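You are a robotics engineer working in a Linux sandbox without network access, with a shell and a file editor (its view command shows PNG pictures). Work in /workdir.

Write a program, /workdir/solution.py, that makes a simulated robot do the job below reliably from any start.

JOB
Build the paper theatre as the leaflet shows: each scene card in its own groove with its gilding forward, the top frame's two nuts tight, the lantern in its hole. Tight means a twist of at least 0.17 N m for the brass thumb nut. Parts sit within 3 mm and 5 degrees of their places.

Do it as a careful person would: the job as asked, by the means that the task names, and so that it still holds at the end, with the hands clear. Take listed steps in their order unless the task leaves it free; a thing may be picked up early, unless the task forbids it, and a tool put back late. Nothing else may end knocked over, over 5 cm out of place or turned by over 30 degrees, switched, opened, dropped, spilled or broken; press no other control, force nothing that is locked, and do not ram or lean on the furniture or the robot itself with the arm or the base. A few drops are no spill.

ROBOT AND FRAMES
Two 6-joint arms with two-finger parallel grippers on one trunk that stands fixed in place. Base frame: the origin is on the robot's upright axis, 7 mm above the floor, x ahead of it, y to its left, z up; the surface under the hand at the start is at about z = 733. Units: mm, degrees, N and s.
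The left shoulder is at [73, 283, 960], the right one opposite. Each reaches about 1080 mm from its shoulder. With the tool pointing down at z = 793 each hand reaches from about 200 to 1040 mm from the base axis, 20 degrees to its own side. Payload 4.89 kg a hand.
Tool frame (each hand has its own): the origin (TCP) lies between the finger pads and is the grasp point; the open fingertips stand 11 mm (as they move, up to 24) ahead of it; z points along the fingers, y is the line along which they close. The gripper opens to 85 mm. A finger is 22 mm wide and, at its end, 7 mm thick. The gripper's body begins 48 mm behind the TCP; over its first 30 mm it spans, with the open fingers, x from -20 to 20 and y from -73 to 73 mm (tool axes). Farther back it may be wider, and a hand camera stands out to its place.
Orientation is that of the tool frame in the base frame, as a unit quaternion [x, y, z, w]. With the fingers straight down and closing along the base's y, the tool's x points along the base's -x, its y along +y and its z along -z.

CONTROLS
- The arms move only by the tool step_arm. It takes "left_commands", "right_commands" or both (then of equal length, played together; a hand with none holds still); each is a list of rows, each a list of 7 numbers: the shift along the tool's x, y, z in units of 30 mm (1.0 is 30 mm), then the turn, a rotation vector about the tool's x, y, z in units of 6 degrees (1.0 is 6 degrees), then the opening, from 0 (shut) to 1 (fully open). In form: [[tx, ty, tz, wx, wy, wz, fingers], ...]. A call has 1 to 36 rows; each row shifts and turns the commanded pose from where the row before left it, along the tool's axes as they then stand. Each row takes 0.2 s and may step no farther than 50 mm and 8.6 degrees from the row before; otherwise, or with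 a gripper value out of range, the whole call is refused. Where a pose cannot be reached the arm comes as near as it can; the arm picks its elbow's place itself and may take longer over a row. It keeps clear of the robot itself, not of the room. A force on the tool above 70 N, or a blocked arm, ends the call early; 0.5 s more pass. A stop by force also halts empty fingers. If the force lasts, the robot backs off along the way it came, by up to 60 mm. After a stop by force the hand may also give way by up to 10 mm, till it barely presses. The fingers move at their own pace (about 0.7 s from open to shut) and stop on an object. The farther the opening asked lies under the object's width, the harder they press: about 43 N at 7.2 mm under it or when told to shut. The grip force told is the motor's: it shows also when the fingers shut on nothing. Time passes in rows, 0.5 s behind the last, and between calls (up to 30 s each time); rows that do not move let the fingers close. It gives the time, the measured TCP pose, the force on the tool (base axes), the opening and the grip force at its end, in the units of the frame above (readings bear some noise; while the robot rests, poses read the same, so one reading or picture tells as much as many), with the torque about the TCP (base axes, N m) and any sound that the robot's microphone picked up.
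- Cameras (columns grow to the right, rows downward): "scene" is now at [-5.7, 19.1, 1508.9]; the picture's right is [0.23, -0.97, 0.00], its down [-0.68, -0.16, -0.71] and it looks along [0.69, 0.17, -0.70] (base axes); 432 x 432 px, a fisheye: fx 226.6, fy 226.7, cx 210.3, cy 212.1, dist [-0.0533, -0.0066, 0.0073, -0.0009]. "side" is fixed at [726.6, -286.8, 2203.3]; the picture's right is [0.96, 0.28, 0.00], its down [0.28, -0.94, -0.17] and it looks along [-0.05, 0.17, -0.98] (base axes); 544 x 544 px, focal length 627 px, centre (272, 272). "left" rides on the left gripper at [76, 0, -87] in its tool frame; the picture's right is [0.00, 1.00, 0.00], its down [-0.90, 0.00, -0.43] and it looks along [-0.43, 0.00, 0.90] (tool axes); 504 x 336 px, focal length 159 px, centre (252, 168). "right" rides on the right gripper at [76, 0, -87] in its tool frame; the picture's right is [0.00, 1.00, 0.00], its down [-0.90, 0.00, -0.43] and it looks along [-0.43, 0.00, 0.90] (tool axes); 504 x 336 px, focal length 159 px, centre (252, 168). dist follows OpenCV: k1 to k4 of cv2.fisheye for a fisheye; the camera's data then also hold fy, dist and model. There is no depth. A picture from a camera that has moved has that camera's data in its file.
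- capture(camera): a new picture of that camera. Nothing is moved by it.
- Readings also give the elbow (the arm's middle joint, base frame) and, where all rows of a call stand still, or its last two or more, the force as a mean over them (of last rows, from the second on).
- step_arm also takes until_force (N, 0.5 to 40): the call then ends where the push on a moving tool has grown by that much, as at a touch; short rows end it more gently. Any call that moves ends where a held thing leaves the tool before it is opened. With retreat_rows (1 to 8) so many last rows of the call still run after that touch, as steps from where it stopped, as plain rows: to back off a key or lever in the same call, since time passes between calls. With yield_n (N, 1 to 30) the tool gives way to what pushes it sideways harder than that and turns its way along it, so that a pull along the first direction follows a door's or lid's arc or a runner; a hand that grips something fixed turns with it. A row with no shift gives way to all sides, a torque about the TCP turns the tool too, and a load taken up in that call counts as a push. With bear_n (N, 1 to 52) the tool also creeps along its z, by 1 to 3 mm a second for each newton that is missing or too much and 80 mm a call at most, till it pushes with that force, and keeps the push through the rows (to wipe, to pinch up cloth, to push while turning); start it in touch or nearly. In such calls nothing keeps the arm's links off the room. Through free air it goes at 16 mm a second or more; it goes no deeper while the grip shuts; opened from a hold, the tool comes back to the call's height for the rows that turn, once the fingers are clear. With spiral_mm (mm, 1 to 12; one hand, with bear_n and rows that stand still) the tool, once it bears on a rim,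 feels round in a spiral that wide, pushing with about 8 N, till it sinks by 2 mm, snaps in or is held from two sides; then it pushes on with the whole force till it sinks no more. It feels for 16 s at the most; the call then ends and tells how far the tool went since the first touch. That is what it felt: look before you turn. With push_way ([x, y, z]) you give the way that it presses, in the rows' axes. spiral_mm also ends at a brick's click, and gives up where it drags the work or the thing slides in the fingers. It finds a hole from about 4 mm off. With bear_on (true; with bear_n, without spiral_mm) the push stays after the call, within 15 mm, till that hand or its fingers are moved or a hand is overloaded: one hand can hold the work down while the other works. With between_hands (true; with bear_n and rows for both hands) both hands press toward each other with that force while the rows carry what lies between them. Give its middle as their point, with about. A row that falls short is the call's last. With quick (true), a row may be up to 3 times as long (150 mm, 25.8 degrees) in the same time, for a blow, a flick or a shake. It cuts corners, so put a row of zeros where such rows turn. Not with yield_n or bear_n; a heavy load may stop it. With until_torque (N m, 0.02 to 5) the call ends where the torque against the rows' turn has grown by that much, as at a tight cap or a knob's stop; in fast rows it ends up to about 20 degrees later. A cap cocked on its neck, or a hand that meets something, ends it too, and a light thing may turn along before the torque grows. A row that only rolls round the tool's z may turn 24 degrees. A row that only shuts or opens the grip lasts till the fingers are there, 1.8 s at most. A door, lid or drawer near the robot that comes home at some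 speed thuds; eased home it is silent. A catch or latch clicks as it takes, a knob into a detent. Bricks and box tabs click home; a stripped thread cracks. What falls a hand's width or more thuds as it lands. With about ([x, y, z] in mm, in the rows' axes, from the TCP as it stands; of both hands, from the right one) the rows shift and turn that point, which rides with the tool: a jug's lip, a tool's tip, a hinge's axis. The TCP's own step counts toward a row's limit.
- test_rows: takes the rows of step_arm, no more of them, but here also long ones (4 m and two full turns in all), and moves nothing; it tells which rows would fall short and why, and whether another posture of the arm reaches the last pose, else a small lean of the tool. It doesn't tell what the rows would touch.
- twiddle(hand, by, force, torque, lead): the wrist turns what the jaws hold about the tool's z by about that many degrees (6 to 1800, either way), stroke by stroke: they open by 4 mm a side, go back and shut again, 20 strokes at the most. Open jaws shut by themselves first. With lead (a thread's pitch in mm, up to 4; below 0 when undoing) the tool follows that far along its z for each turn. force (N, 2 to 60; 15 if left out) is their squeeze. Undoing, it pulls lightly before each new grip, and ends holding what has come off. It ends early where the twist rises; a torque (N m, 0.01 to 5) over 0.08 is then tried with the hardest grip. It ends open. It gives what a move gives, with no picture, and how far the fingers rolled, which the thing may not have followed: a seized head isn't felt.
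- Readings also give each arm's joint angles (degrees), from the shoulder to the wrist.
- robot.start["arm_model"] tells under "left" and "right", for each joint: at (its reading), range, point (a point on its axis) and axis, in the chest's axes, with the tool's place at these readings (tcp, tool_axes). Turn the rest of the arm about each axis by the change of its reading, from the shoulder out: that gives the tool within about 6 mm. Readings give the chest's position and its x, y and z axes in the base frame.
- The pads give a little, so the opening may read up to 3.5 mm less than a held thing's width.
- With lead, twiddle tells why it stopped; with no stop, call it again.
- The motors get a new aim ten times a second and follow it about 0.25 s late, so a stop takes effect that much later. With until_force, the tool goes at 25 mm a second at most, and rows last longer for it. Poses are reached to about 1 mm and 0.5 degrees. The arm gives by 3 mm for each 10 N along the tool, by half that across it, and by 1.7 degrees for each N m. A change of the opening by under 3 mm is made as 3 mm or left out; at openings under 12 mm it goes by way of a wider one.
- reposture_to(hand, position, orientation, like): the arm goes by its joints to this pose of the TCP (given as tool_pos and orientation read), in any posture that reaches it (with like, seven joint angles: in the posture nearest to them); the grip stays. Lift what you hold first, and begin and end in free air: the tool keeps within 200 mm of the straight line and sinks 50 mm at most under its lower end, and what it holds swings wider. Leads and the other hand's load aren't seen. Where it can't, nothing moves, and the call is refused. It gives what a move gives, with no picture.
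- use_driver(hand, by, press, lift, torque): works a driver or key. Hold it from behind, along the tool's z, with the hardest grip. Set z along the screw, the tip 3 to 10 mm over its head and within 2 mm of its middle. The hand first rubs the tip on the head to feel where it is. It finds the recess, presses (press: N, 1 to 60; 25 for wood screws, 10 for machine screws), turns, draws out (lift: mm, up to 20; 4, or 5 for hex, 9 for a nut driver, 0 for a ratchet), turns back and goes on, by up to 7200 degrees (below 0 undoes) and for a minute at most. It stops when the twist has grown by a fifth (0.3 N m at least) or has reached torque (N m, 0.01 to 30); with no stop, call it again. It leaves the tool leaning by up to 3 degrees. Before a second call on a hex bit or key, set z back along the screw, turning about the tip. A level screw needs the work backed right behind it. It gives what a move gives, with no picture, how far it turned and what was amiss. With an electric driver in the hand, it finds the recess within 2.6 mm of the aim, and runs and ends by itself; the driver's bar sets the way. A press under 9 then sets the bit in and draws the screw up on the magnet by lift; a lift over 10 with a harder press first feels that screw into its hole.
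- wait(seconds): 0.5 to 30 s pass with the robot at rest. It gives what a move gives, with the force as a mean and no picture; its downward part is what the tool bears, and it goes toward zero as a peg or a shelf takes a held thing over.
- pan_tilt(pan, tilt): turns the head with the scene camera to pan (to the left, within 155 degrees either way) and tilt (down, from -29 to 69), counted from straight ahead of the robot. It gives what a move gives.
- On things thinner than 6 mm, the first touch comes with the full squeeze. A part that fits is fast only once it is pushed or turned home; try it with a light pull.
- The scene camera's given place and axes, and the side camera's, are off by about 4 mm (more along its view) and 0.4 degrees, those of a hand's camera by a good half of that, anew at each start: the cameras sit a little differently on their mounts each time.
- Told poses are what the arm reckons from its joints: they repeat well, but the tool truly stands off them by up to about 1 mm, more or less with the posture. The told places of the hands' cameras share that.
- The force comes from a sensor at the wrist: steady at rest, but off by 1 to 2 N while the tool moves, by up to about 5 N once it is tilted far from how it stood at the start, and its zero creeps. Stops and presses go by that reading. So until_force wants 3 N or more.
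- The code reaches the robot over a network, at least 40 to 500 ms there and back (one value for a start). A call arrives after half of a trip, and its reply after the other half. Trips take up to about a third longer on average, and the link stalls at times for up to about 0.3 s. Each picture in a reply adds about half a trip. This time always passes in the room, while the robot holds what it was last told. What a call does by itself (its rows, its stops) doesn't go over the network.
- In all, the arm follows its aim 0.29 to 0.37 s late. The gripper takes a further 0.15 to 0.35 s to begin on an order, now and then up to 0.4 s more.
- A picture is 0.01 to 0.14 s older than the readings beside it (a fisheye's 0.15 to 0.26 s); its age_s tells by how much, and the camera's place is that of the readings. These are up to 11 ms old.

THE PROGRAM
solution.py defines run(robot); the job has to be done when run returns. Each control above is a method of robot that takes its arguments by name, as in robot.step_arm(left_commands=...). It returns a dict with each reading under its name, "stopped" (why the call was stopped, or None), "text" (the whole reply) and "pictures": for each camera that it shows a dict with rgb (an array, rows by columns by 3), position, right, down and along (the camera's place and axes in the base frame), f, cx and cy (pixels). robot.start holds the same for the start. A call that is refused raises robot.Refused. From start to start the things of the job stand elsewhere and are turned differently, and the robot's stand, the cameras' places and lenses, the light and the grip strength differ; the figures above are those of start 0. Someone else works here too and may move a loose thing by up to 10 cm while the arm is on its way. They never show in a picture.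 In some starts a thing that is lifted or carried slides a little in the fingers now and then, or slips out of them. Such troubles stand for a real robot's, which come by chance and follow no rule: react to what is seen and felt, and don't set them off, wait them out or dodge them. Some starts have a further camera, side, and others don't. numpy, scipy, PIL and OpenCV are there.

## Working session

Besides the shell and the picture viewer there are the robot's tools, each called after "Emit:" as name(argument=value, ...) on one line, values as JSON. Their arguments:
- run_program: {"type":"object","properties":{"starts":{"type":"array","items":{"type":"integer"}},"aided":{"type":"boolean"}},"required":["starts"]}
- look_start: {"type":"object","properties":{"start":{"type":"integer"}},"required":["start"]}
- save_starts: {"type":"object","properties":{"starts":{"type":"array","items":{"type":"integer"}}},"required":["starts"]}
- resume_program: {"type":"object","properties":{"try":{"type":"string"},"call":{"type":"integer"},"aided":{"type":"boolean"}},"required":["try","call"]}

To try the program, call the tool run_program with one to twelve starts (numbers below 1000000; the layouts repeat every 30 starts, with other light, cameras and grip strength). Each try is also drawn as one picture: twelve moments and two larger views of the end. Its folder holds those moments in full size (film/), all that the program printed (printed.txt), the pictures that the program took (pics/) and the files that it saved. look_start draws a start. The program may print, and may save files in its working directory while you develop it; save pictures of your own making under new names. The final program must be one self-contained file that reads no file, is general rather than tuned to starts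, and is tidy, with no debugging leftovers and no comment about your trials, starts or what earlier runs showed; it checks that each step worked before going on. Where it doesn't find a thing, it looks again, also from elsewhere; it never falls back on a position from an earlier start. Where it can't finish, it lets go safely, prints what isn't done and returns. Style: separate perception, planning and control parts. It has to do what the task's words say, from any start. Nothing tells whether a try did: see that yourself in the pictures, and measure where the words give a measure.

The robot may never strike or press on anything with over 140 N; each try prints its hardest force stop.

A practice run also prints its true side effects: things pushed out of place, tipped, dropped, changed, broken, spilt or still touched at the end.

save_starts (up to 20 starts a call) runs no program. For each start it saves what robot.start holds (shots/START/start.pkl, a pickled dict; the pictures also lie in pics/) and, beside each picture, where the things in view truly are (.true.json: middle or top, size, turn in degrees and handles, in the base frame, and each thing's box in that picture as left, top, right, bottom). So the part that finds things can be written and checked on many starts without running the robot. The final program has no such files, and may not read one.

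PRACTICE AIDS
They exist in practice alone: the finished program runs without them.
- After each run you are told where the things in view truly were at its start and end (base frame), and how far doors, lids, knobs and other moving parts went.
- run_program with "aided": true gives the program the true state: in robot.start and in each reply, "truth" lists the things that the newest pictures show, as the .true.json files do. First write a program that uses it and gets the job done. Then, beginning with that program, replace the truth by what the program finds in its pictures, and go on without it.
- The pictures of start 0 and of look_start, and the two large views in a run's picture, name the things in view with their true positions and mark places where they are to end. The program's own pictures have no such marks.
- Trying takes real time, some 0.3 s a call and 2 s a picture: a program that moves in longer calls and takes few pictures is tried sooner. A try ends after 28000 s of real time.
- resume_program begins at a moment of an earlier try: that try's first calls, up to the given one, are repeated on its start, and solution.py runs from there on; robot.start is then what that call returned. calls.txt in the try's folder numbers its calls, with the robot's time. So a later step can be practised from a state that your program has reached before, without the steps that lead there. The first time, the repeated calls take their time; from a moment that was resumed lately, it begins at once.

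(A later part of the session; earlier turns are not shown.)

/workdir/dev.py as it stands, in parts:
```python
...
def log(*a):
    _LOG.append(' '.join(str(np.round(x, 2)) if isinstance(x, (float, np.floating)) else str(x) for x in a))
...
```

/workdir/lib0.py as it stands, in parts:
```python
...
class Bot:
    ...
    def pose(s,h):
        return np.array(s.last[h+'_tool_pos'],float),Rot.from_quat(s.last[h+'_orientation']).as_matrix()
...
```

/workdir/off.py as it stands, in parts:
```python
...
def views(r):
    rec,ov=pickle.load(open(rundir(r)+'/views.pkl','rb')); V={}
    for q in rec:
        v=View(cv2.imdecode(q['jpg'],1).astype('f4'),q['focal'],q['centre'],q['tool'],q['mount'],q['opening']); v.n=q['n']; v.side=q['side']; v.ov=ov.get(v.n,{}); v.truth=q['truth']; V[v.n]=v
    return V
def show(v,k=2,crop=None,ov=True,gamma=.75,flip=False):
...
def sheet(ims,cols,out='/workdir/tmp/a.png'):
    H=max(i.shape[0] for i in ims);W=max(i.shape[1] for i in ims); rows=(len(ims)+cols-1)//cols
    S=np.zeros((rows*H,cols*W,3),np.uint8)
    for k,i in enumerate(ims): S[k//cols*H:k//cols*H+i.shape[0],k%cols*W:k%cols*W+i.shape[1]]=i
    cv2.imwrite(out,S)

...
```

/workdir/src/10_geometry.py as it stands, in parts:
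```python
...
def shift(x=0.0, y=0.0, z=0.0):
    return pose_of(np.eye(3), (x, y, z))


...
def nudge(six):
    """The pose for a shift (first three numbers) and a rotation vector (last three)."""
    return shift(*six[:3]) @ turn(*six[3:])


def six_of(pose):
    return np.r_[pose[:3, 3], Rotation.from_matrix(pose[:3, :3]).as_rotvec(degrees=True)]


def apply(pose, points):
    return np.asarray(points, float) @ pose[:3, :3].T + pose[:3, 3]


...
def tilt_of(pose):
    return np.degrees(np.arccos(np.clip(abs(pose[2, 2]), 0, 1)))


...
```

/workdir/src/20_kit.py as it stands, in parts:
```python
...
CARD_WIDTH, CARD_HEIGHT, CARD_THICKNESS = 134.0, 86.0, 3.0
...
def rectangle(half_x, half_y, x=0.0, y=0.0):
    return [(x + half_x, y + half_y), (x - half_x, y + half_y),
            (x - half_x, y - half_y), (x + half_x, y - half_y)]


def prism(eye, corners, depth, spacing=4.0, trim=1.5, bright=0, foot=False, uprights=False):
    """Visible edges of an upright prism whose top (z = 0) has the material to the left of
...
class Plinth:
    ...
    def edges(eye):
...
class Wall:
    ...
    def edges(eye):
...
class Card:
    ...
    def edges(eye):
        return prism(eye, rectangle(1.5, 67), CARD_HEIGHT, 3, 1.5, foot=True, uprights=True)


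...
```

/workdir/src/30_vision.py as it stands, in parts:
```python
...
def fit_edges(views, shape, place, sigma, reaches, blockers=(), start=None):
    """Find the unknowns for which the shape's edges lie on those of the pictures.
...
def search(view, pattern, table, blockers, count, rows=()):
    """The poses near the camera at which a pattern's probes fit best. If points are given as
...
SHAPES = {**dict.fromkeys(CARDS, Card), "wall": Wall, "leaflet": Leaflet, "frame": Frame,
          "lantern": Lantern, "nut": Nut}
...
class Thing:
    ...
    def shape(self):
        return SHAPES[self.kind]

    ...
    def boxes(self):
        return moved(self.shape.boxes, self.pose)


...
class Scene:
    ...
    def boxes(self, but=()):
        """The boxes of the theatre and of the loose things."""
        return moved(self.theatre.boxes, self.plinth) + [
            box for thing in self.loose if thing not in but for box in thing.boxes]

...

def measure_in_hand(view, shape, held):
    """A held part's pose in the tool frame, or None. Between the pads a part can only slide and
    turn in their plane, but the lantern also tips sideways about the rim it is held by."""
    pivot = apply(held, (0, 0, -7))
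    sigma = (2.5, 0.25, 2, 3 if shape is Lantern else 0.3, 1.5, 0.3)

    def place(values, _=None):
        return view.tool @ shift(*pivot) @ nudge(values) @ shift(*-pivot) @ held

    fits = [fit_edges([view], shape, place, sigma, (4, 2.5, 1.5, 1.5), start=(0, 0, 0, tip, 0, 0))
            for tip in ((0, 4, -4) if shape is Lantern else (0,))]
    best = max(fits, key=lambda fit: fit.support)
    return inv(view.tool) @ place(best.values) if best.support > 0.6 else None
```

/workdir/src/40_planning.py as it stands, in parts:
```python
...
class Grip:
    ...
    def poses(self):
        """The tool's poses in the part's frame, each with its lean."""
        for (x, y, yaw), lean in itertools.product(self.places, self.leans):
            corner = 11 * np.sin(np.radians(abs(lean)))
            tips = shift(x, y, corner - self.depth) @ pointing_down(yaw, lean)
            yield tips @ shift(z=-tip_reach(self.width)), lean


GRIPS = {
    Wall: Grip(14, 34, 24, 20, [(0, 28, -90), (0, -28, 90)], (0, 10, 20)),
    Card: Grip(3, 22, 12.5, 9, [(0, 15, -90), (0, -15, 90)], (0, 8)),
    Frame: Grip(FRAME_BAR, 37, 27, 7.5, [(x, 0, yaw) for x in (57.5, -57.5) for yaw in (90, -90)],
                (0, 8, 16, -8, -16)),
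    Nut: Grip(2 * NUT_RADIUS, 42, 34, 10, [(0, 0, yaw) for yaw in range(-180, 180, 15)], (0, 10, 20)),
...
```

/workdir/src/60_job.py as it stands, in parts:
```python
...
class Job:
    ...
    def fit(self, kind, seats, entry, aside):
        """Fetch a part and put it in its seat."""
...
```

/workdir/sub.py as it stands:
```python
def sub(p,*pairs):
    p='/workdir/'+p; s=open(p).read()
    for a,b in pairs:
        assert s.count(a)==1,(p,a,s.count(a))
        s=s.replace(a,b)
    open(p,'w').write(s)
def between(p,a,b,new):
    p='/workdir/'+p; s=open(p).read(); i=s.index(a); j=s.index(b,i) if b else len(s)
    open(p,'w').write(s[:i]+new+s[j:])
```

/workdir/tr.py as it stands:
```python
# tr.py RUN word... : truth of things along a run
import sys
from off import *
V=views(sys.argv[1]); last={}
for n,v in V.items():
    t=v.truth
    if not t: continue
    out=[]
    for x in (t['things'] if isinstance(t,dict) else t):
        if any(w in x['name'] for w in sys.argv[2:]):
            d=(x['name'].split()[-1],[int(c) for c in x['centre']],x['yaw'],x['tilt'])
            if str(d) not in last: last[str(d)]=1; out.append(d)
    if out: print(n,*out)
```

```bash
cd /workdir && R=$(ls runs | tail -1); echo $R; grep -E 'TELL|TROUBLE' runs/$R/log.txt | cut -c1-250
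```

```text
019_start9
TELL [ 669.5 -509.5  802.9] -80.11 [('frame', [726.0, -499.0, 782.0], -80.0, 0, [778.0, 787.0]), ('plinth', [616.0, -204.0, 812.0], -96.0, 0, [748.0, 876.0])]
TELL [ 669.3 -508.7  915.2] -80.11 [('frame', [726.0, -498.0, 894.0], -80.0, 0, [890.0, 899.0]), ('plinth', [616.0, -204.0, 812.0], -96.0, 0, [748.0, 876.0])]
TELL [ 670.2 -509.3  913.3] -80.11 [('frame', [727.0, -499.0, 893.0], -80.0, 0, [888.0, 897.0]), ('plinth', [616.0, -204.0, 812.0], -96.0, 0, [748.0, 876.0])]
TELL [ 679.1 -361.   913.2] 1.56 [('frame', [677.0, -303.0, 892.0], 1.0, 0, [887.0, 898.0]), ('plinth', [616.0, -204.0, 812.0], -96.0, 0, [748.0, 876.0])]
TELL [ 688.2 -212.3  914.2] 83.99 [('frame', [631.0, -207.0, 886.0], 84.0, 4, [877.0, 895.0]), ('plinth', [616.0, -204.0, 812.0], -96.0, 0, [748.0, 876.0])]
TELL [ 689.7 -212.8  914. ] 83.99 [('frame', [632.0, -207.0, 886.0], 84.0, 3, [877.0, 895.0]), ('plinth', [616.0, -204.0, 812.0], -96.0, 0, [748.0, 876.0])]
TELL [ 689.  -211.4  914.8] 83.99 [('frame', [631.0, -206.0, 886.0], 84.0, 4, [877.0, 895.0]), ('plinth', [616.0, -204.0, 812.0], -96.0, 0, [748.0, 876.0])]
```

```bash
cd /workdir && python3 -c "
from off import *
ims=[]
V=views('018_start6'); W=views('018_start10')
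import re
ns=[int(l.split()[2]) for l in open('runs/018_start6/log.txt') if l.startswith('INHAND Card')]
ms=[int(l.split()[2]) for l in open('runs/018_start10/log.txt') if l.startswith('INHAND Card')]
for v in [V[n] for n in ns]+[W[n] for n in ms]: ims.append(show(v,9,(240,100,264,150),ov=False))
sheet(ims,8)
"; grep -h 'INHAND Card' runs/018_start6/log.txt runs/018_start10/log.txt | sed -E 's/INHAND Card ([0-9]+).*off/\1/' | tr '\n' ';'
```

```text
92 [2.65 0.36 5.22] tilt 4 est [ 0.93  0.03 -0.55];104 [ 2.49 -0.56  5.66] tilt 3 est [ 0.89 -0.05 -0.83];132 [ 0.23 -0.35 -0.01] tilt 0 est [ 0.63  0.03 -0.75];159 [2.18 0.14 6.04] tilt 4 est [ 1.25  0.03 -0.79];189 [ 0.44 -0.25 -0.81] tilt 0 est [ 0.91  0.01 -0.74];217 [-0.01  0.35 -0.33] tilt 1 est [ 1.29  0.21 -0.8 ];248 [ 0.4  -0.12 -1.04] tilt 0 est [-0.05 -0.16 -0.82];260 [ 3.29 -0.21  5.09] tilt 4 est [ 3.27 -0.01 -0.51];288 [2.44 0.33 3.49] tilt 3 est [ 3.22 -0.   -1.  ];87 [2.04 0.3  3.38] tilt 4 est [ 1.93 -0.08  0.05];115 [ 0.46 -0.23 -0.36] tilt 0 est [-0.21 -0.03 -0.69];142 [ 0.17 -0.24 -0.25] tilt 0 est [-0.25  0.01 -0.63];170 [ 0.28 -0.51 -1.55] tilt 0 est [-0.34 -0.17 -0.37];198 [-0.17  0.37 -0.66] tilt 1 est [-0.45  0.18 -0.74];228 [ 0.16 -0.6  -1.11] tilt 1 est [ 0.43 -0.53 -0.73];257 [0.26 0.75 0.27] tilt 1 est [-0.02  0.2  -0.76];
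```

View /workdir/tmp/a.png

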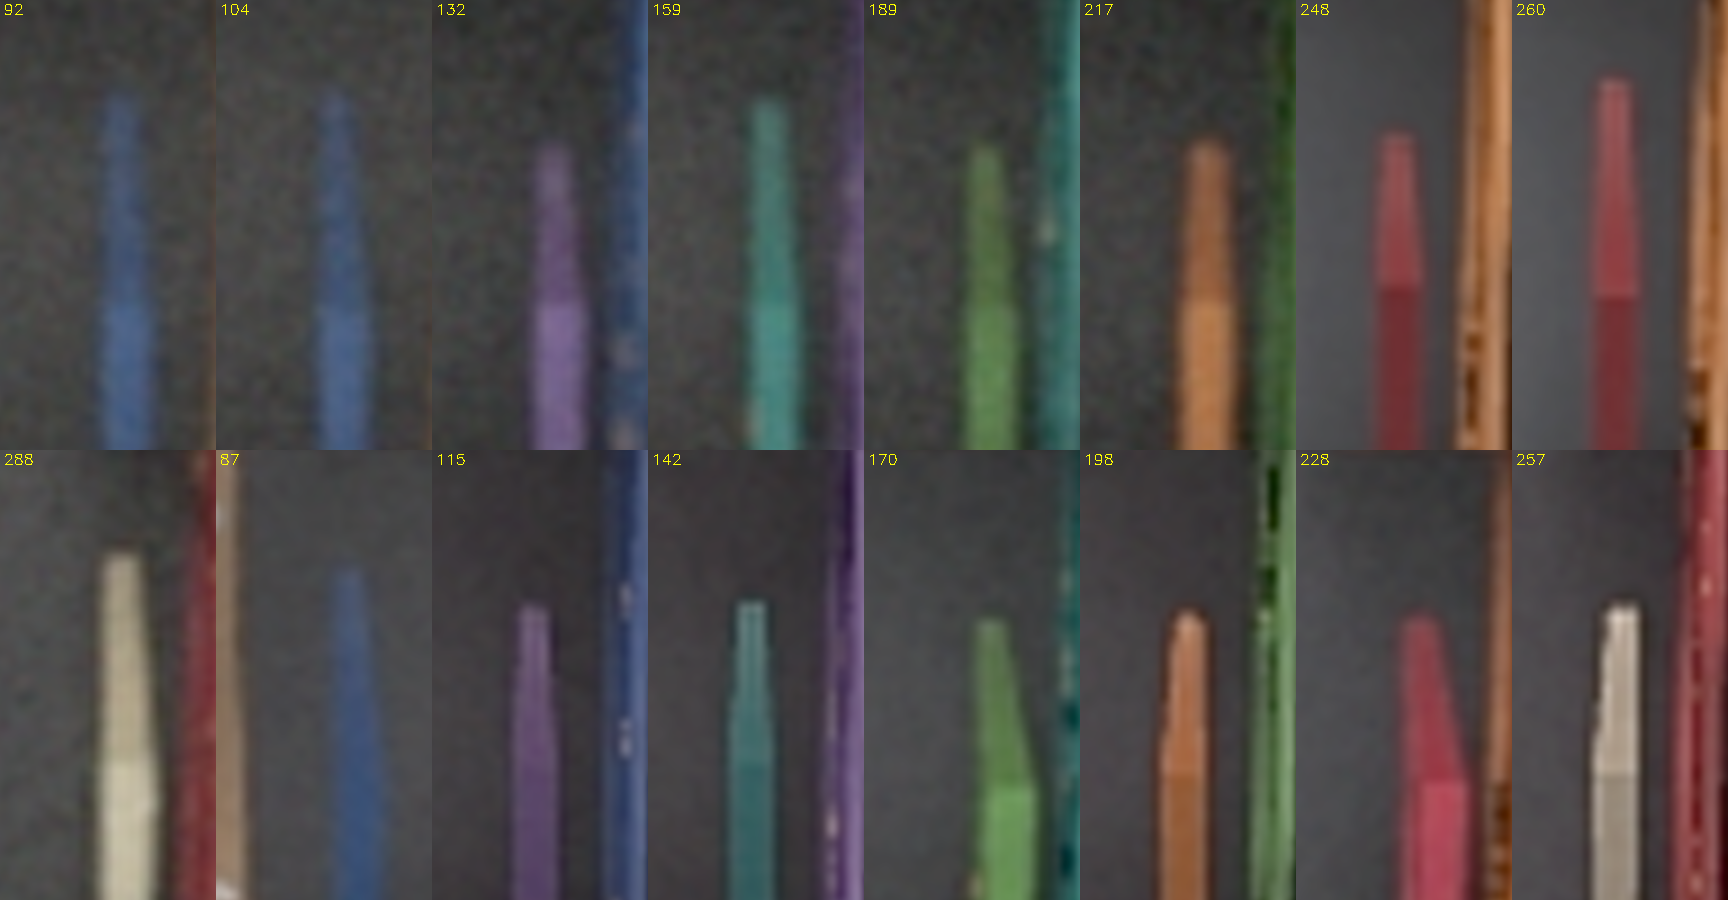

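```bash
cd /workdir && python3 - <<'E'
from sub import *
sub('src/20_kit.py',
('''        return prism(eye, rectangle(1.5, 67), CARD_HEIGHT, 3, 1.5, foot=True, uprights=True)
''','''        edges = prism(eye, rectangle(1.5, 67), CARD_HEIGHT, 3, 1.5, foot=True, uprights=True)
        corners = np.abs(edges[:, 3]) > 0.5  # seen edge-on, only these tell how the card hangs
        return np.repeat(edges, 1 + corners * np.where(edges[:, 2] < 0, 5, 1), 0)
'''))
between('src/30_vision.py','def measure_in_hand',None,'''# How far a part may shift along and turn about the tool's axes when it slides in the fingers.
SLIDES = {Wall: (1, 0, 4, 0, 4, 0), Card: (0.8, 0, 3, 0, 4, 0), Frame: (2, 0, 4, 4, 4, 0),
          Nut: (0.3, 0, 4, 0, 0, 0), Lantern: (0.3, 0, 4, 4, 4, 0)}


def measure_in_hand(view, shape, held):
    """A part's pose in the tool frame, starting from how it was picked up; None if not seen."""
    pivot = shift(z=held[2, 3] + 5)

    def place(values, _=None):
        return view.tool @ pivot @ nudge(values) @ inv(pivot) @ held

    fits = []
    for sunk in (0, 5):
        rough = fit_edges([view], shape, place, np.maximum(SLIDES[shape], 0.001), (9, 6, 4, 2.5),
                          start=(0, 0, sunk, 0, 0, 0))
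        fits.append(fit_edges([view], shape, place, np.maximum(SLIDES[shape], 0.3), (2, 1.5, 1.5),
                              start=rough.values))
    best = max(fits, key=lambda fit: fit.merit)
    return inv(view.tool) @ place(best.values) if best.support > 0.6 else None


''')
E
cat > t5.py <<'E'
# offline in-hand measurement against truth
import sys,re
from off import *
E={}
for a in sys.argv[1:]:
  for d in sorted(glob.glob(f'runs/{a}*')):
    V=views(os.path.basename(d))
    for l in open(d+'/log.txt'):
        if l.startswith('PLAN') and 'NONE' not in l:
            kind=l.split()[1]; g=np.array(re.search(r'grasp \[(.*?)\]',l).group(1).split(),float); lean=float(re.search(r'lean (\S+)',l).group(1)); put=float(re.search(r'put (\S+)',l).group(1))
        if l.startswith('INHAND'):
            v=V[int(l.split()[2])]; shape=SHAPES[kind]
            T=v.truth; T=T['things'] if isinstance(T,dict) else T; mid=shape.boxes[0].pose[2,3]
            c=[inv(p) for p,le in GRIPS[shape].poses() if norm(p[:3,3]-g)<float(os.environ.get('TOL',.1))]
            def near(h): return min(norm(t['centre']-apply(v.tool@h,(0,0,mid))) for t in T if kind in t['name'])
            held=min(c,key=near); cc=apply(v.tool@held,(0,0,mid)); t=min((t for t in T if kind in t['name']),key=lambda t:norm(t['centre']-cc))
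            p=measure_in_hand(v,shape,held); off=(t['centre']-cc)@v.tool[:3,:3]
            if p is None: print(d,v.n,kind,'NONE',off); continue
            est=apply(p,(0,0,mid))-apply(held,(0,0,mid)); ti=tilt_of(v.tool@p)
            E.setdefault(shape.__name__,[]).append([*(est-off),ti-t['tilt']])
            if abs(off).max()>2.5 or t['tilt']>1 or abs(est-off).max()>2 or abs(ti-t['tilt'])>1.2: print(d[5:],v.n,kind,'true',off,t['tilt'],'est',est,six_of(p@inv(held))[3:])
for k,e in E.items(): print(k,len(e),np.mean(e,0),np.std(e,0))
E
python3 t5.py 018
```

```text
018_start10 87 sky true [2.61 0.3  3.73] 4 est [ 2.95 -0.12  1.62] [0.04 3.96 0.18]
018_start10 198 fence true [-0.45  0.37 -0.61] 1 est [-0.86  0.17 -2.7 ] [-0.27 -0.98  0.12]
018_start10 257 arch true [-0.29  0.75  0.5 ] 1 est [-0.36  0.19 -2.22] [-0.32 -0.41  0.14]
018_start10 349 nut true [-0.05  0.18  4.14] 0 est [ 0.13 -0.05  3.3 ] [-0.01 -0.03 -0.  ]
018_start10 361 nut true [ 0.08 -0.04  3.94] 0 est [ 0.13 -0.08  3.25] [-0.01 -0.04 -0.  ]
018_start10 373 nut true [ 0.21 -0.3   3.54] 1 est [ 0.13 -0.06  3.29] [-0.01 -0.04 -0.  ]
018_start10 385 nut true [0.34 0.07 3.24] 0 est [ 0.11 -0.02  3.3 ] [-0.01 -0.02 -0.  ]
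018_start10 394 nut true [-0.56  0.35  3.55] 1 est [ 0.11 -0.05  3.25] [-0.01 -0.03 -0.  ]
018_start10 406 nut true [0.13 0.05 3.24] 1 est [ 0.11 -0.05  3.28] [-0.01 -0.02 -0.  ]
018_start5 172 forest true [-0.87 -0.44  0.81] 1 est [-0.08 -0.05 -2.7 ] [ 0.06  0.56 -0.06]
018_start6 32 wall true [-0.25 -0.15 -2.82] 0 est [-0.21  0.22 -1.2 ] [-0.29 -0.29  0.13]
018_start6 92 sky true [2.76 0.36 4.96] 4 est [ 3.01 -0.02  1.88] [-0.02  3.35 -0.02]
018_start6 104 sky true [ 3.54 -0.53  4.85] 3 est [ 2.96 -0.07  1.13] [ 0.11  3.56 -0.05]
018_start6 159 town true [2.5  0.14 6.42] 4 est [2.9  0.02 1.58] [-0.05  3.1  -0.05]
018_start6 260 curtain true [ 3.49 -0.37  4.1 ] 4 est [ 3.53 -0.11  0.67] [ 0.21  4.39 -0.05]
018_start6 288 arch true [2.45 0.33 3.22] 3 est [ 2.56  0.02 -0.07] [-0.02  2.92  0.  ]
018_start7 244 arch true [-0.47 -0.37  0.42] 0 est [-0.45 -0.01 -2.08] [-0.1  -0.34  0.08]
runs/018_start8 447 lantern NONE [-0.27 -0.45 -0.28]
018_start9 282 arch true [-1.33 -0.02  0.33] 1 est [-0.24 -0.51 -1.77] [ 0.62 -0.18  0.13]
018_start9 314 frame true [-1.61  0.21 -4.61] 4 est [-1.43  0.16 -3.79] [-0.17  3.21 -0.16]
Wall 13 [-0.21 -0.03  0.51  0.18] [0.42 0.32 0.69 0.31]
Card 44 [ 0.02 -0.04 -1.14 -0.04] [0.46 0.4  1.32 0.5 ]
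Frame 8 [-0.31  0.25  0.43 -0.06] [0.42 0.4  0.58 0.37]
Nut 20 [ 0.04 -0.04 -0.1   0.03] [0.36 0.32 0.43 0.32]
Lantern 5 [ 0.17 -0.07 -0.52  0.06] [0.38 0.54 0.52 0.37]
```

```bash
cd /workdir && awk '/STATE 412/,0' runs/018_start5/log.txt | grep -E 'PLAN|SEATED|Lantern|bear' | cut -c1-200; grep -h 'SEATED lantern' runs/018*/log.txt; python3 -c "
from off import *
V=views('018_start5'); ns=list(V)[-4:]
sheet([show(V[n],3,(170,20,340,200)) for n in ns],4)"
```

```text
PLAN lantern [ -59.64 -354.55   54.61   -0.42   -0.05    0.06] right grasp [-4.27  0.    6.15] pick -1.86 put -0.0 lean 10.0 2.49
   fit Lantern views=[415] x=[ 0.08  0.09 -0.04  0.35 -0.09  0.  ] sd=[0.55 0.29 0.67 0.4  0.47 0.1 ] sup=0.98 n=47
   fit Lantern views=[421] x=[-0.1  -0.   -0.34  0.79 -0.62 -0.  ] sd=[1.06 0.23 1.53 0.38 0.6  0.3 ] sup=0.72 n=29
   fit Lantern views=[421] x=[-0.08  0.02 -0.37  0.8  -0.63 -0.  ] sd=[1.06 0.23 1.53 0.38 0.6  0.3 ] sup=0.72 n=29
   fit Lantern views=[421] x=[-0.1  -0.   -0.34  0.8  -0.62 -0.  ] sd=[1.06 0.23 1.53 0.38 0.6  0.3 ] sup=0.75 n=30
INHAND Lantern 421 [ 0.8  -0.62 -0.  ] TRUE lantern off [-0.18  0.47 -0.2 ] tilt 1 est [-0.38 -0.37 -0.3 ]
   fit Lantern views=[423] x=[ 0.58  0.01 -0.78 -0.07 -0.56 -0.  ] sd=[1.07 0.23 1.55 0.4  0.64 0.3 ] sup=0.75 n=30
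   fit Lantern views=[423] x=[ 0.58  0.01 -0.78 -0.07 -0.55 -0.  ] sd=[1.07 0.23 1.55 0.4  0.64 0.3 ] sup=0.75 n=30
   fit Lantern views=[423] x=[ 0.58  0.01 -0.78 -0.07 -0.56 -0.  ] sd=[1.07 0.23 1.55 0.4  0.64 0.3 ] sup=0.72 n=29
INHAND Lantern 423 [-0.07 -0.56 -0.  ] TRUE lantern off [-0.04  0.57  0.76] tilt 0 est [ 0.32  0.04 -0.74]
#431 t=1242.9 right step_arm n=5 {'bear_n': 5} p=[637.9  70.  829.5] w=14.4 F=[-0.1  0.7  4.5] M=[-0.09  0.06  0.01]  
   fit Lantern views=[435] x=[ 0.38 -0.37  1.28 -0.36 -0.09 -0.  ] sd=[0.55 0.36 2.32 0.41 0.44 0.7 ] sup=0.73 n=22
   fit Lantern views=[435] x=[-0.45 -0.56 -0.74 -0.47  0.03  0.  ] sd=[0.54 0.34 2.28 0.4  0.45 0.7 ] sup=0.74 n=23
   fit Lantern views=[435] x=[-1.26 -0.76 -2.77 -0.31  0.19  0.  ] sd=[0.54 0.34 2.28 0.44 0.47 0.7 ] sup=0.61 n=19
SEATED lantern [-0.45 -0.56  5.26 -0.47  0.03  0.  ]
   fit Lantern views=[437] x=[-0.31 -0.1   0.7   0.08  0.12  0.  ] sd=[0.7  0.34 2.27 0.42 0.47 0.7 ] sup=0.53 n=23
   fit Lantern views=[437] x=[-0.92 -0.09 -1.07  0.06  0.09  0.  ] sd=[0.72 0.32 2.14 0.42 0.47 0.7 ] sup=0.56 n=24
   fit Lantern views=[437] x=[-1.74 -0.11 -3.97  0.07  0.13  0.  ] sd=[0.72 0.31 2.11 0.41 0.47 0.7 ] sup=0.56 n=24
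SEATED lantern [-0.92 -0.09  4.93  0.06  0.09  0.  ]
   fit Lantern views=[439] x=[-0.21  0.1   0.47  0.03 -0.03  0.  ] sd=[0.81 0.42 1.73 0.43 0.45 0.7 ] sup=0.63 n=27
   fit Lantern views=[439] x=[-0.65 -0.22 -2.39  0.04 -0.04  0.  ] sd=[0.81 0.45 1.91 0.43 0.46 0.7 ] sup=0.61 n=25
   fit Lantern views=[439] x=[-1.21 -0.49 -4.89  0.01  0.26 -0.  ] sd=[0.82 0.49 1.79 0.43 0.44 0.7 ] sup=0.69 n=27
SEATED lantern [-1.21 -0.49  7.11  0.01  0.26 -0.  ]
SEATED lantern [-0.45 -0.56  5.26 -0.47  0.03  0.  ]
SEATED lantern [-0.92 -0.09  4.93  0.06  0.09  0.  ]
SEATED lantern [-1.21 -0.49  7.11  0.01  0.26 -0.  ]
SEATED lantern [-0.63  1.6   8.35  0.03  0.42  0.  ]
SEATED lantern [-0.15  0.41 -0.03  0.    0.02 -0.  ]
SEATED lantern [ 0.11 -0.63  0.32 -0.39 -0.18 -0.  ]
```

View /workdir/tmp/a.png

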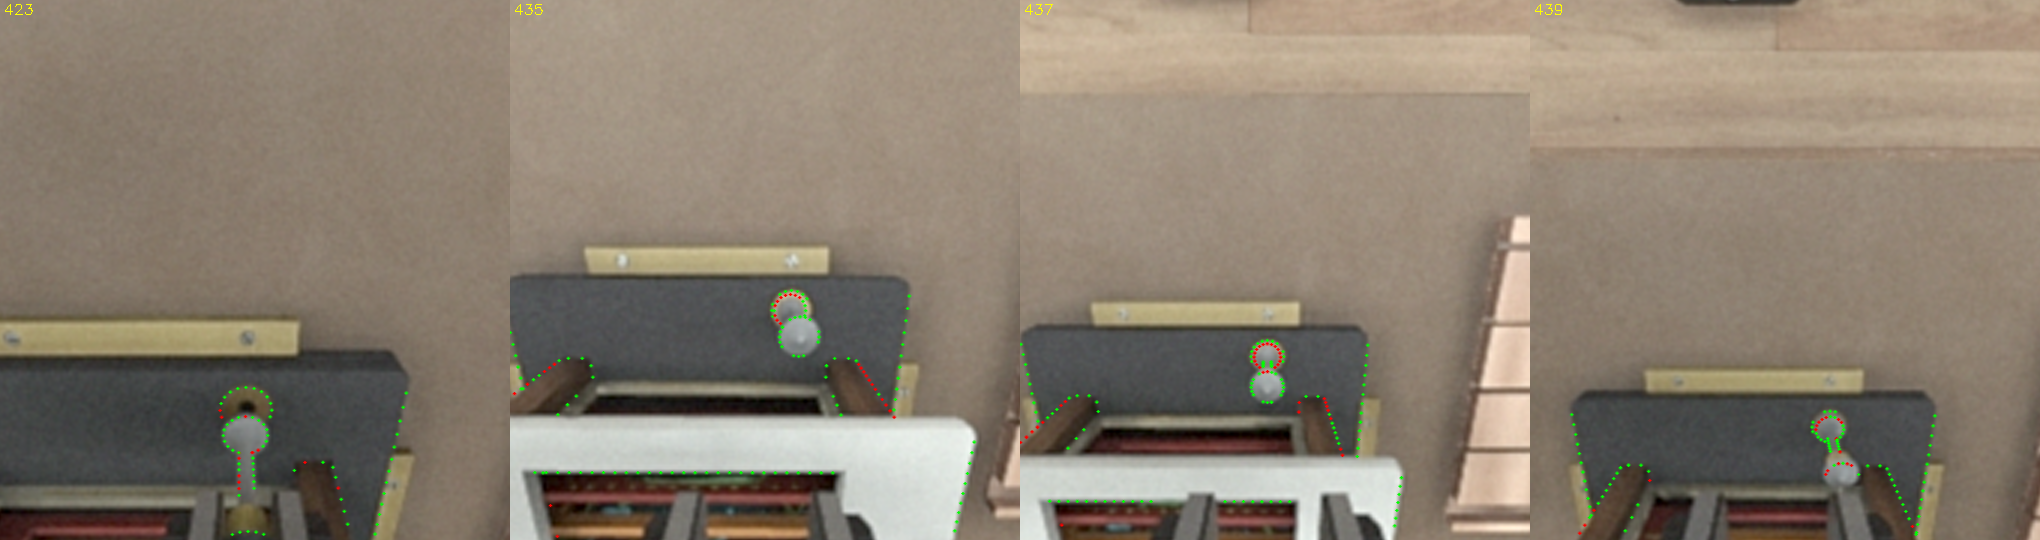

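```bash
cd /workdir && awk '/STATE 270/,/SEATED/' runs/018_start8/log.txt | grep -E 'PLAN|SEATED|Group|bear|until|INHAND' | cut -c1-190; python3 tr.py 018_start8 frame plinth | head -9; awk '/STATE 46 /,/SEATED/' runs/018_start6/log.txt | grep -E 'PLAN|SEATED|Group|bear|until|INHAND' | cut -c1-190; python3 tr.py 018_start6 wall plinth | head -9; grep -h 'PLAN frame' runs/01[278]*/log.txt | cut -c1-160
```

```text
PLAN frame [  93.85 -307.39   -7.25    0.2    -0.26    1.77] right grasp [57.5   0.   17.07] pick -87.16 put 90.0 lean 0.0 2.93
   fit Group views=[272] x=[0.09 0.93 0.12 0.01 0.01 0.01] sd=[0.14 0.09 0.28 0.05 0.05 0.08] sup=0.79 n=222
#280 t=683.1 right step_arm n=7 {'until_force': 5} p=[ 811.  -421.3  762.1] w=36.8 F=[-0.6  0.   0.6] M=[ 0.   -0.07  0.  ]  
INHAND Frame 284 [-0.01 -0.12 -0.19] TRUE frame off [ 0.6  -0.86 -0.09] tilt 0 est [-0.23 -0.06  0.36]
   fit Group views=[284] x=[ 0.05  0.05 -0.48 -0.   -0.    0.05] sd=[0.2  0.31 0.48 0.05 0.05 0.15] sup=0.98 n=60
   fit Group views=[286] x=[-0.32  0.17  0.46 -0.   -0.   -0.03] sd=[0.21 0.32 0.56 0.05 0.05 0.17] sup=0.95 n=56
#293 t=713.4 right step_arm n=11 {'until_force': 4} p=[ 612.5 -117.2  889.5] w=16.1 F=[-0.6  0.4  0.3] M=[0.   0.02 0.03] stopped in row 7 (right hand): TOUCH 
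#294 t=715.6 right step_arm n=5 {'bear_n': 5} p=[ 612.3 -117.1  889. ] w=16.1 F=[-2.4 -0.6  4.8] M=[ 0.03 -0.18  0.  ]  
INHAND Frame 296 [ 0.01 -0.09  0.05] TRUE frame off [ 0.76 -0.34  0.26] tilt 0 est [ 0.07 -0.01 -0.26]
   fit Group views=[296] x=[ 0.25 -0.04  0.08 -0.   -0.    0.12] sd=[0.2  0.34 0.52 0.05 0.05 0.17] sup=0.97 n=57
   fit Group views=[298] x=[-0.01 -0.36 -0.06 -0.    0.   -0.11] sd=[0.21 0.33 0.52 0.05 0.05 0.17] sup=0.98 n=57
#305 t=735.4 right step_arm n=10 {'until_force': 4} p=[ 612.4 -117.7  889.2] w=16.1 F=[-0.8 -0.1  0.9] M=[ 0.02  0.01 -0.03] stopped in row 7 (right hand): TOUCH 
#306 t=737.6 right step_arm n=5 {'bear_n': 5} p=[ 612.3 -117.7  888.8] w=16.1 F=[-2.4 -0.6  3.6] M=[ 0.   -0.12 -0.02]  
INHAND Frame 308 [ 0.01 -0.01  0.04] TRUE frame off [ 0.71 -0.32  0.29] tilt 1 est [ 0.02 -0.03 -0.19]
   fit Group views=[308] x=[-0.07  0.29 -0.05  0.    0.    0.05] sd=[0.21 0.34 0.51 0.05 0.05 0.16] sup=0.98 n=57
   fit Group views=[310] x=[-0.12  0.05  0.03 -0.    0.   -0.04] sd=[0.2  0.31 0.46 0.05 0.05 0.15] sup=0.98 n=58
#317 t=757.6 right step_arm n=11 {'until_force': 4} p=[ 612.3 -117.1  889.1] w=16.1 F=[ 0.1  0.  -0.1] M=[ 0.    0.07 -0.02] stopped in row 8 (right hand): TOUCH 
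#318 t=759.8 right step_arm n=5 {'bear_n': 5} p=[ 612.4 -117.2  882.4] w=16.1 F=[-0.2  0.2  0.2] M=[-0.02  0.01  0.  ]  
#319 t=761.7 right step_arm n=3 {'until_force': 6} p=[ 612.  -117.3  874.9] w=16.1 F=[-0.3  0.  -0.5] M=[ 0.03  0.11 -0.05] stopped in row 3 (right hand): TOUCH 
#320 t=763.8 right step_arm n=12 {'until_force': 4} p=[ 612.2 -117.1  874.2] w=16.1 F=[-0.2 -0.1  0.7] M=[0.08 0.01 0.01] stopped in row 5 (right hand): TOUCH 
#321 t=765.9 right step_arm n=5 {'bear_n': 5} p=[ 612.3 -117.1  874.1] w=16.1 F=[-2.1 -1.   4.5] M=[ 0.25 -0.2   0.02]  
   fit Group views=[325] x=[ 0.29 -0.45 -0.8   0.   -0.01 -0.15] sd=[0.16 0.22 0.7  0.05 0.05 0.09] sup=0.67 n=78
SEATED frame [-0.15 -0.47  1.37 -0.08  0.11 -0.03]
3 ('frame', [754, -424, 740], -87.0, 0) ('plinth', [653, -117, 799], -89.0, 0)
284 ('frame', [671, -117, 879], 91.0, 0)
286 ('frame', [671, -117, 877], 91.0, 0)
296 ('frame', [670, -117, 877], 91.0, 0)
298 ('frame', [671, -117, 877], 91.0, 1)
308 ('frame', [670, -117, 877], 91.0, 1) ('plinth', [654, -117, 799], -89.0, 0)
325 ('frame', [670, -117, 846], 91.0, 0)
348 ('plinth', [654, -118, 799], -89.0, 0)
389 ('plinth', [653, -118, 799], -89.0, 0)
PLAN wall [  -2.17 -234.75   83.5    -0.03   -0.83    0.07] right grasp [ -0.   -28.     4.63] pick 95.13 put -0.0 lean 0.0 3.22
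#53 t=109.2 right step_arm n=12 {'until_force': 5} p=[ 610.8 -325.   852.2] w=33.8 F=[ 0.2  0.7 -0.3] M=[-0.08  0.03  0.02]  
INHAND Wall 57 [ 0.08  0.15 -0.08] TRUE wall off [ 0.32 -0.08 -1.52] tilt 0 est [ 0.19 -0.11 -0.29]
   fit Group views=[57] x=[ 0.23  0.37 -0.41 -0.    0.01  0.02] sd=[0.15 0.14 0.33 0.05 0.05 0.1 ] sup=0.85 n=366
   fit Group views=[59] x=[-0.19  0.42  0.78 -0.   -0.   -0.07] sd=[0.13 0.16 0.15 0.05 0.05 0.09] sup=0.86 n=263
#66 t=133.2 right step_arm n=16 {'until_force': 4} p=[ 583.9 -132.6  863.6] w=14.1 F=[-0.4  0.1  0. ] M=[ 0.05 -0.01  0.04] stopped in row 8 (right hand): TOUCH 
#67 t=135.0 right step_arm n=5 {'bear_n': 5} p=[ 583.4 -132.4  860.4] w=14.1 F=[ 0.3  0.  -1. ] M=[0.08 0.07 0.04]  
INHAND Wall 69 [-0.04 -0.11  0.02] TRUE wall off [ 0.32  0.21 -0.52] tilt 0 est [ 0.26  0.04 -0.59]
   fit Group views=[69] x=[ 0.12 -0.27 -0.65  0.    0.01  0.14] sd=[0.15 0.14 0.34 0.05 0.05 0.1 ] sup=0.86 n=373
   fit Group views=[71] x=[-0.26  0.08  0.4   0.    0.   -0.11] sd=[0.13 0.15 0.14 0.05 0.05 0.09] sup=0.88 n=268
#78 t=153.8 right step_arm n=15 {'until_force': 4} p=[ 584.1 -132.3  857.1] w=14.1 F=[0.  0.7 0.7] M=[-0.08  0.02  0.02] stopped in row 13 (right hand): TOUCH 
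#79 t=155.6 right step_arm n=5 {'bear_n': 5} p=[ 584.1 -132.2  857.1] w=14.1 F=[-0.7  0.3  4.4] M=[-0.07  0.19  0.03]  
   fit Group views=[83] x=[ 0.23  0.06 -0.49 -0.   -0.    0.01] sd=[0.08 0.12 0.2  0.05 0.04 0.07] sup=0.86 n=350
SEATED wall [ 0.39  0.42  0.04 -0.24  0.23 -0.24]
3 ('wall', [607, 175, 801], -175.0, 0) ('wall', [608, -297, 801], -175.0, 0) ('plinth', [590, -63, 812], -85.0, 0)
32 ('wall', [602, -18, 937], -85.0, 0)
34 ('wall', [600, 8, 824], -85.0, 0)
46 ('wall', [599, 7, 806], -85.0, 0) ('plinth', [589, -63, 812], -85.0, 0)
57 ('wall', [609, -105, 936], 95.0, 0)
59 ('wall', [612, -131, 823], 95.0, 0)
69 ('wall', [609, -104, 936], 95.0, 0)
71 ('wall', [613, -131, 823], 95.0, 0)
83 ('wall', [612, -130, 806], 95.0, 0)
PLAN frame right [57.5   0.   17.07] -85.61 0.0 2.57
PLAN frame [  98.68 -241.3    -7.88    0.07   -0.26    6.1 ] right grasp [57.5   0.   17.07] pick -85.18 put -90.0 lean 0.0 2.9
PLAN frame [  94.54 -228.47   -8.82    0.19   -0.1    -5.59] right grasp [57.5   0.   17.07] pick -90.55 put -90.0 lean 0.0 2.84
PLAN frame [ 137.73 -278.77   -9.27   -0.06   -0.23   -8.73] right grasp [-57.5   -0.    17.07] pick 82.23 put 90.0 lean 0.0 2.89
PLAN frame [ 160.64 -309.55   -8.26   -0.22   -0.02  -85.9 ] right grasp [-57.5   -0.    17.07] pick 2.52 put 90.0 lean 0.0 3.11
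PLAN frame [ 110.93 -240.47   -7.24    0.08   -0.18    8.77] right grasp [57.5   0.   17.07] pick -76.2 put -90.0 lean 0.0 2.91
PLAN frame [ 157.42 -335.     -8.81   -0.1    -0.12  -78.48] right grasp [57.5  -0.   17.07] pick 6.69 put 90.0 lean 0.0 3.1
PLAN frame [  93.85 -307.39   -7.25    0.2    -0.26    1.77] right grasp [57.5   0.   17.07] pick -87.16 put 90.0 lean 0.0 2.93
PLAN frame [ 140.01 -281.14   -9.08    0.13   -0.13   15.94] right grasp [-57.5    0.    17.07] pick -80.11 put 90.0 lean 0.0 2.93
```

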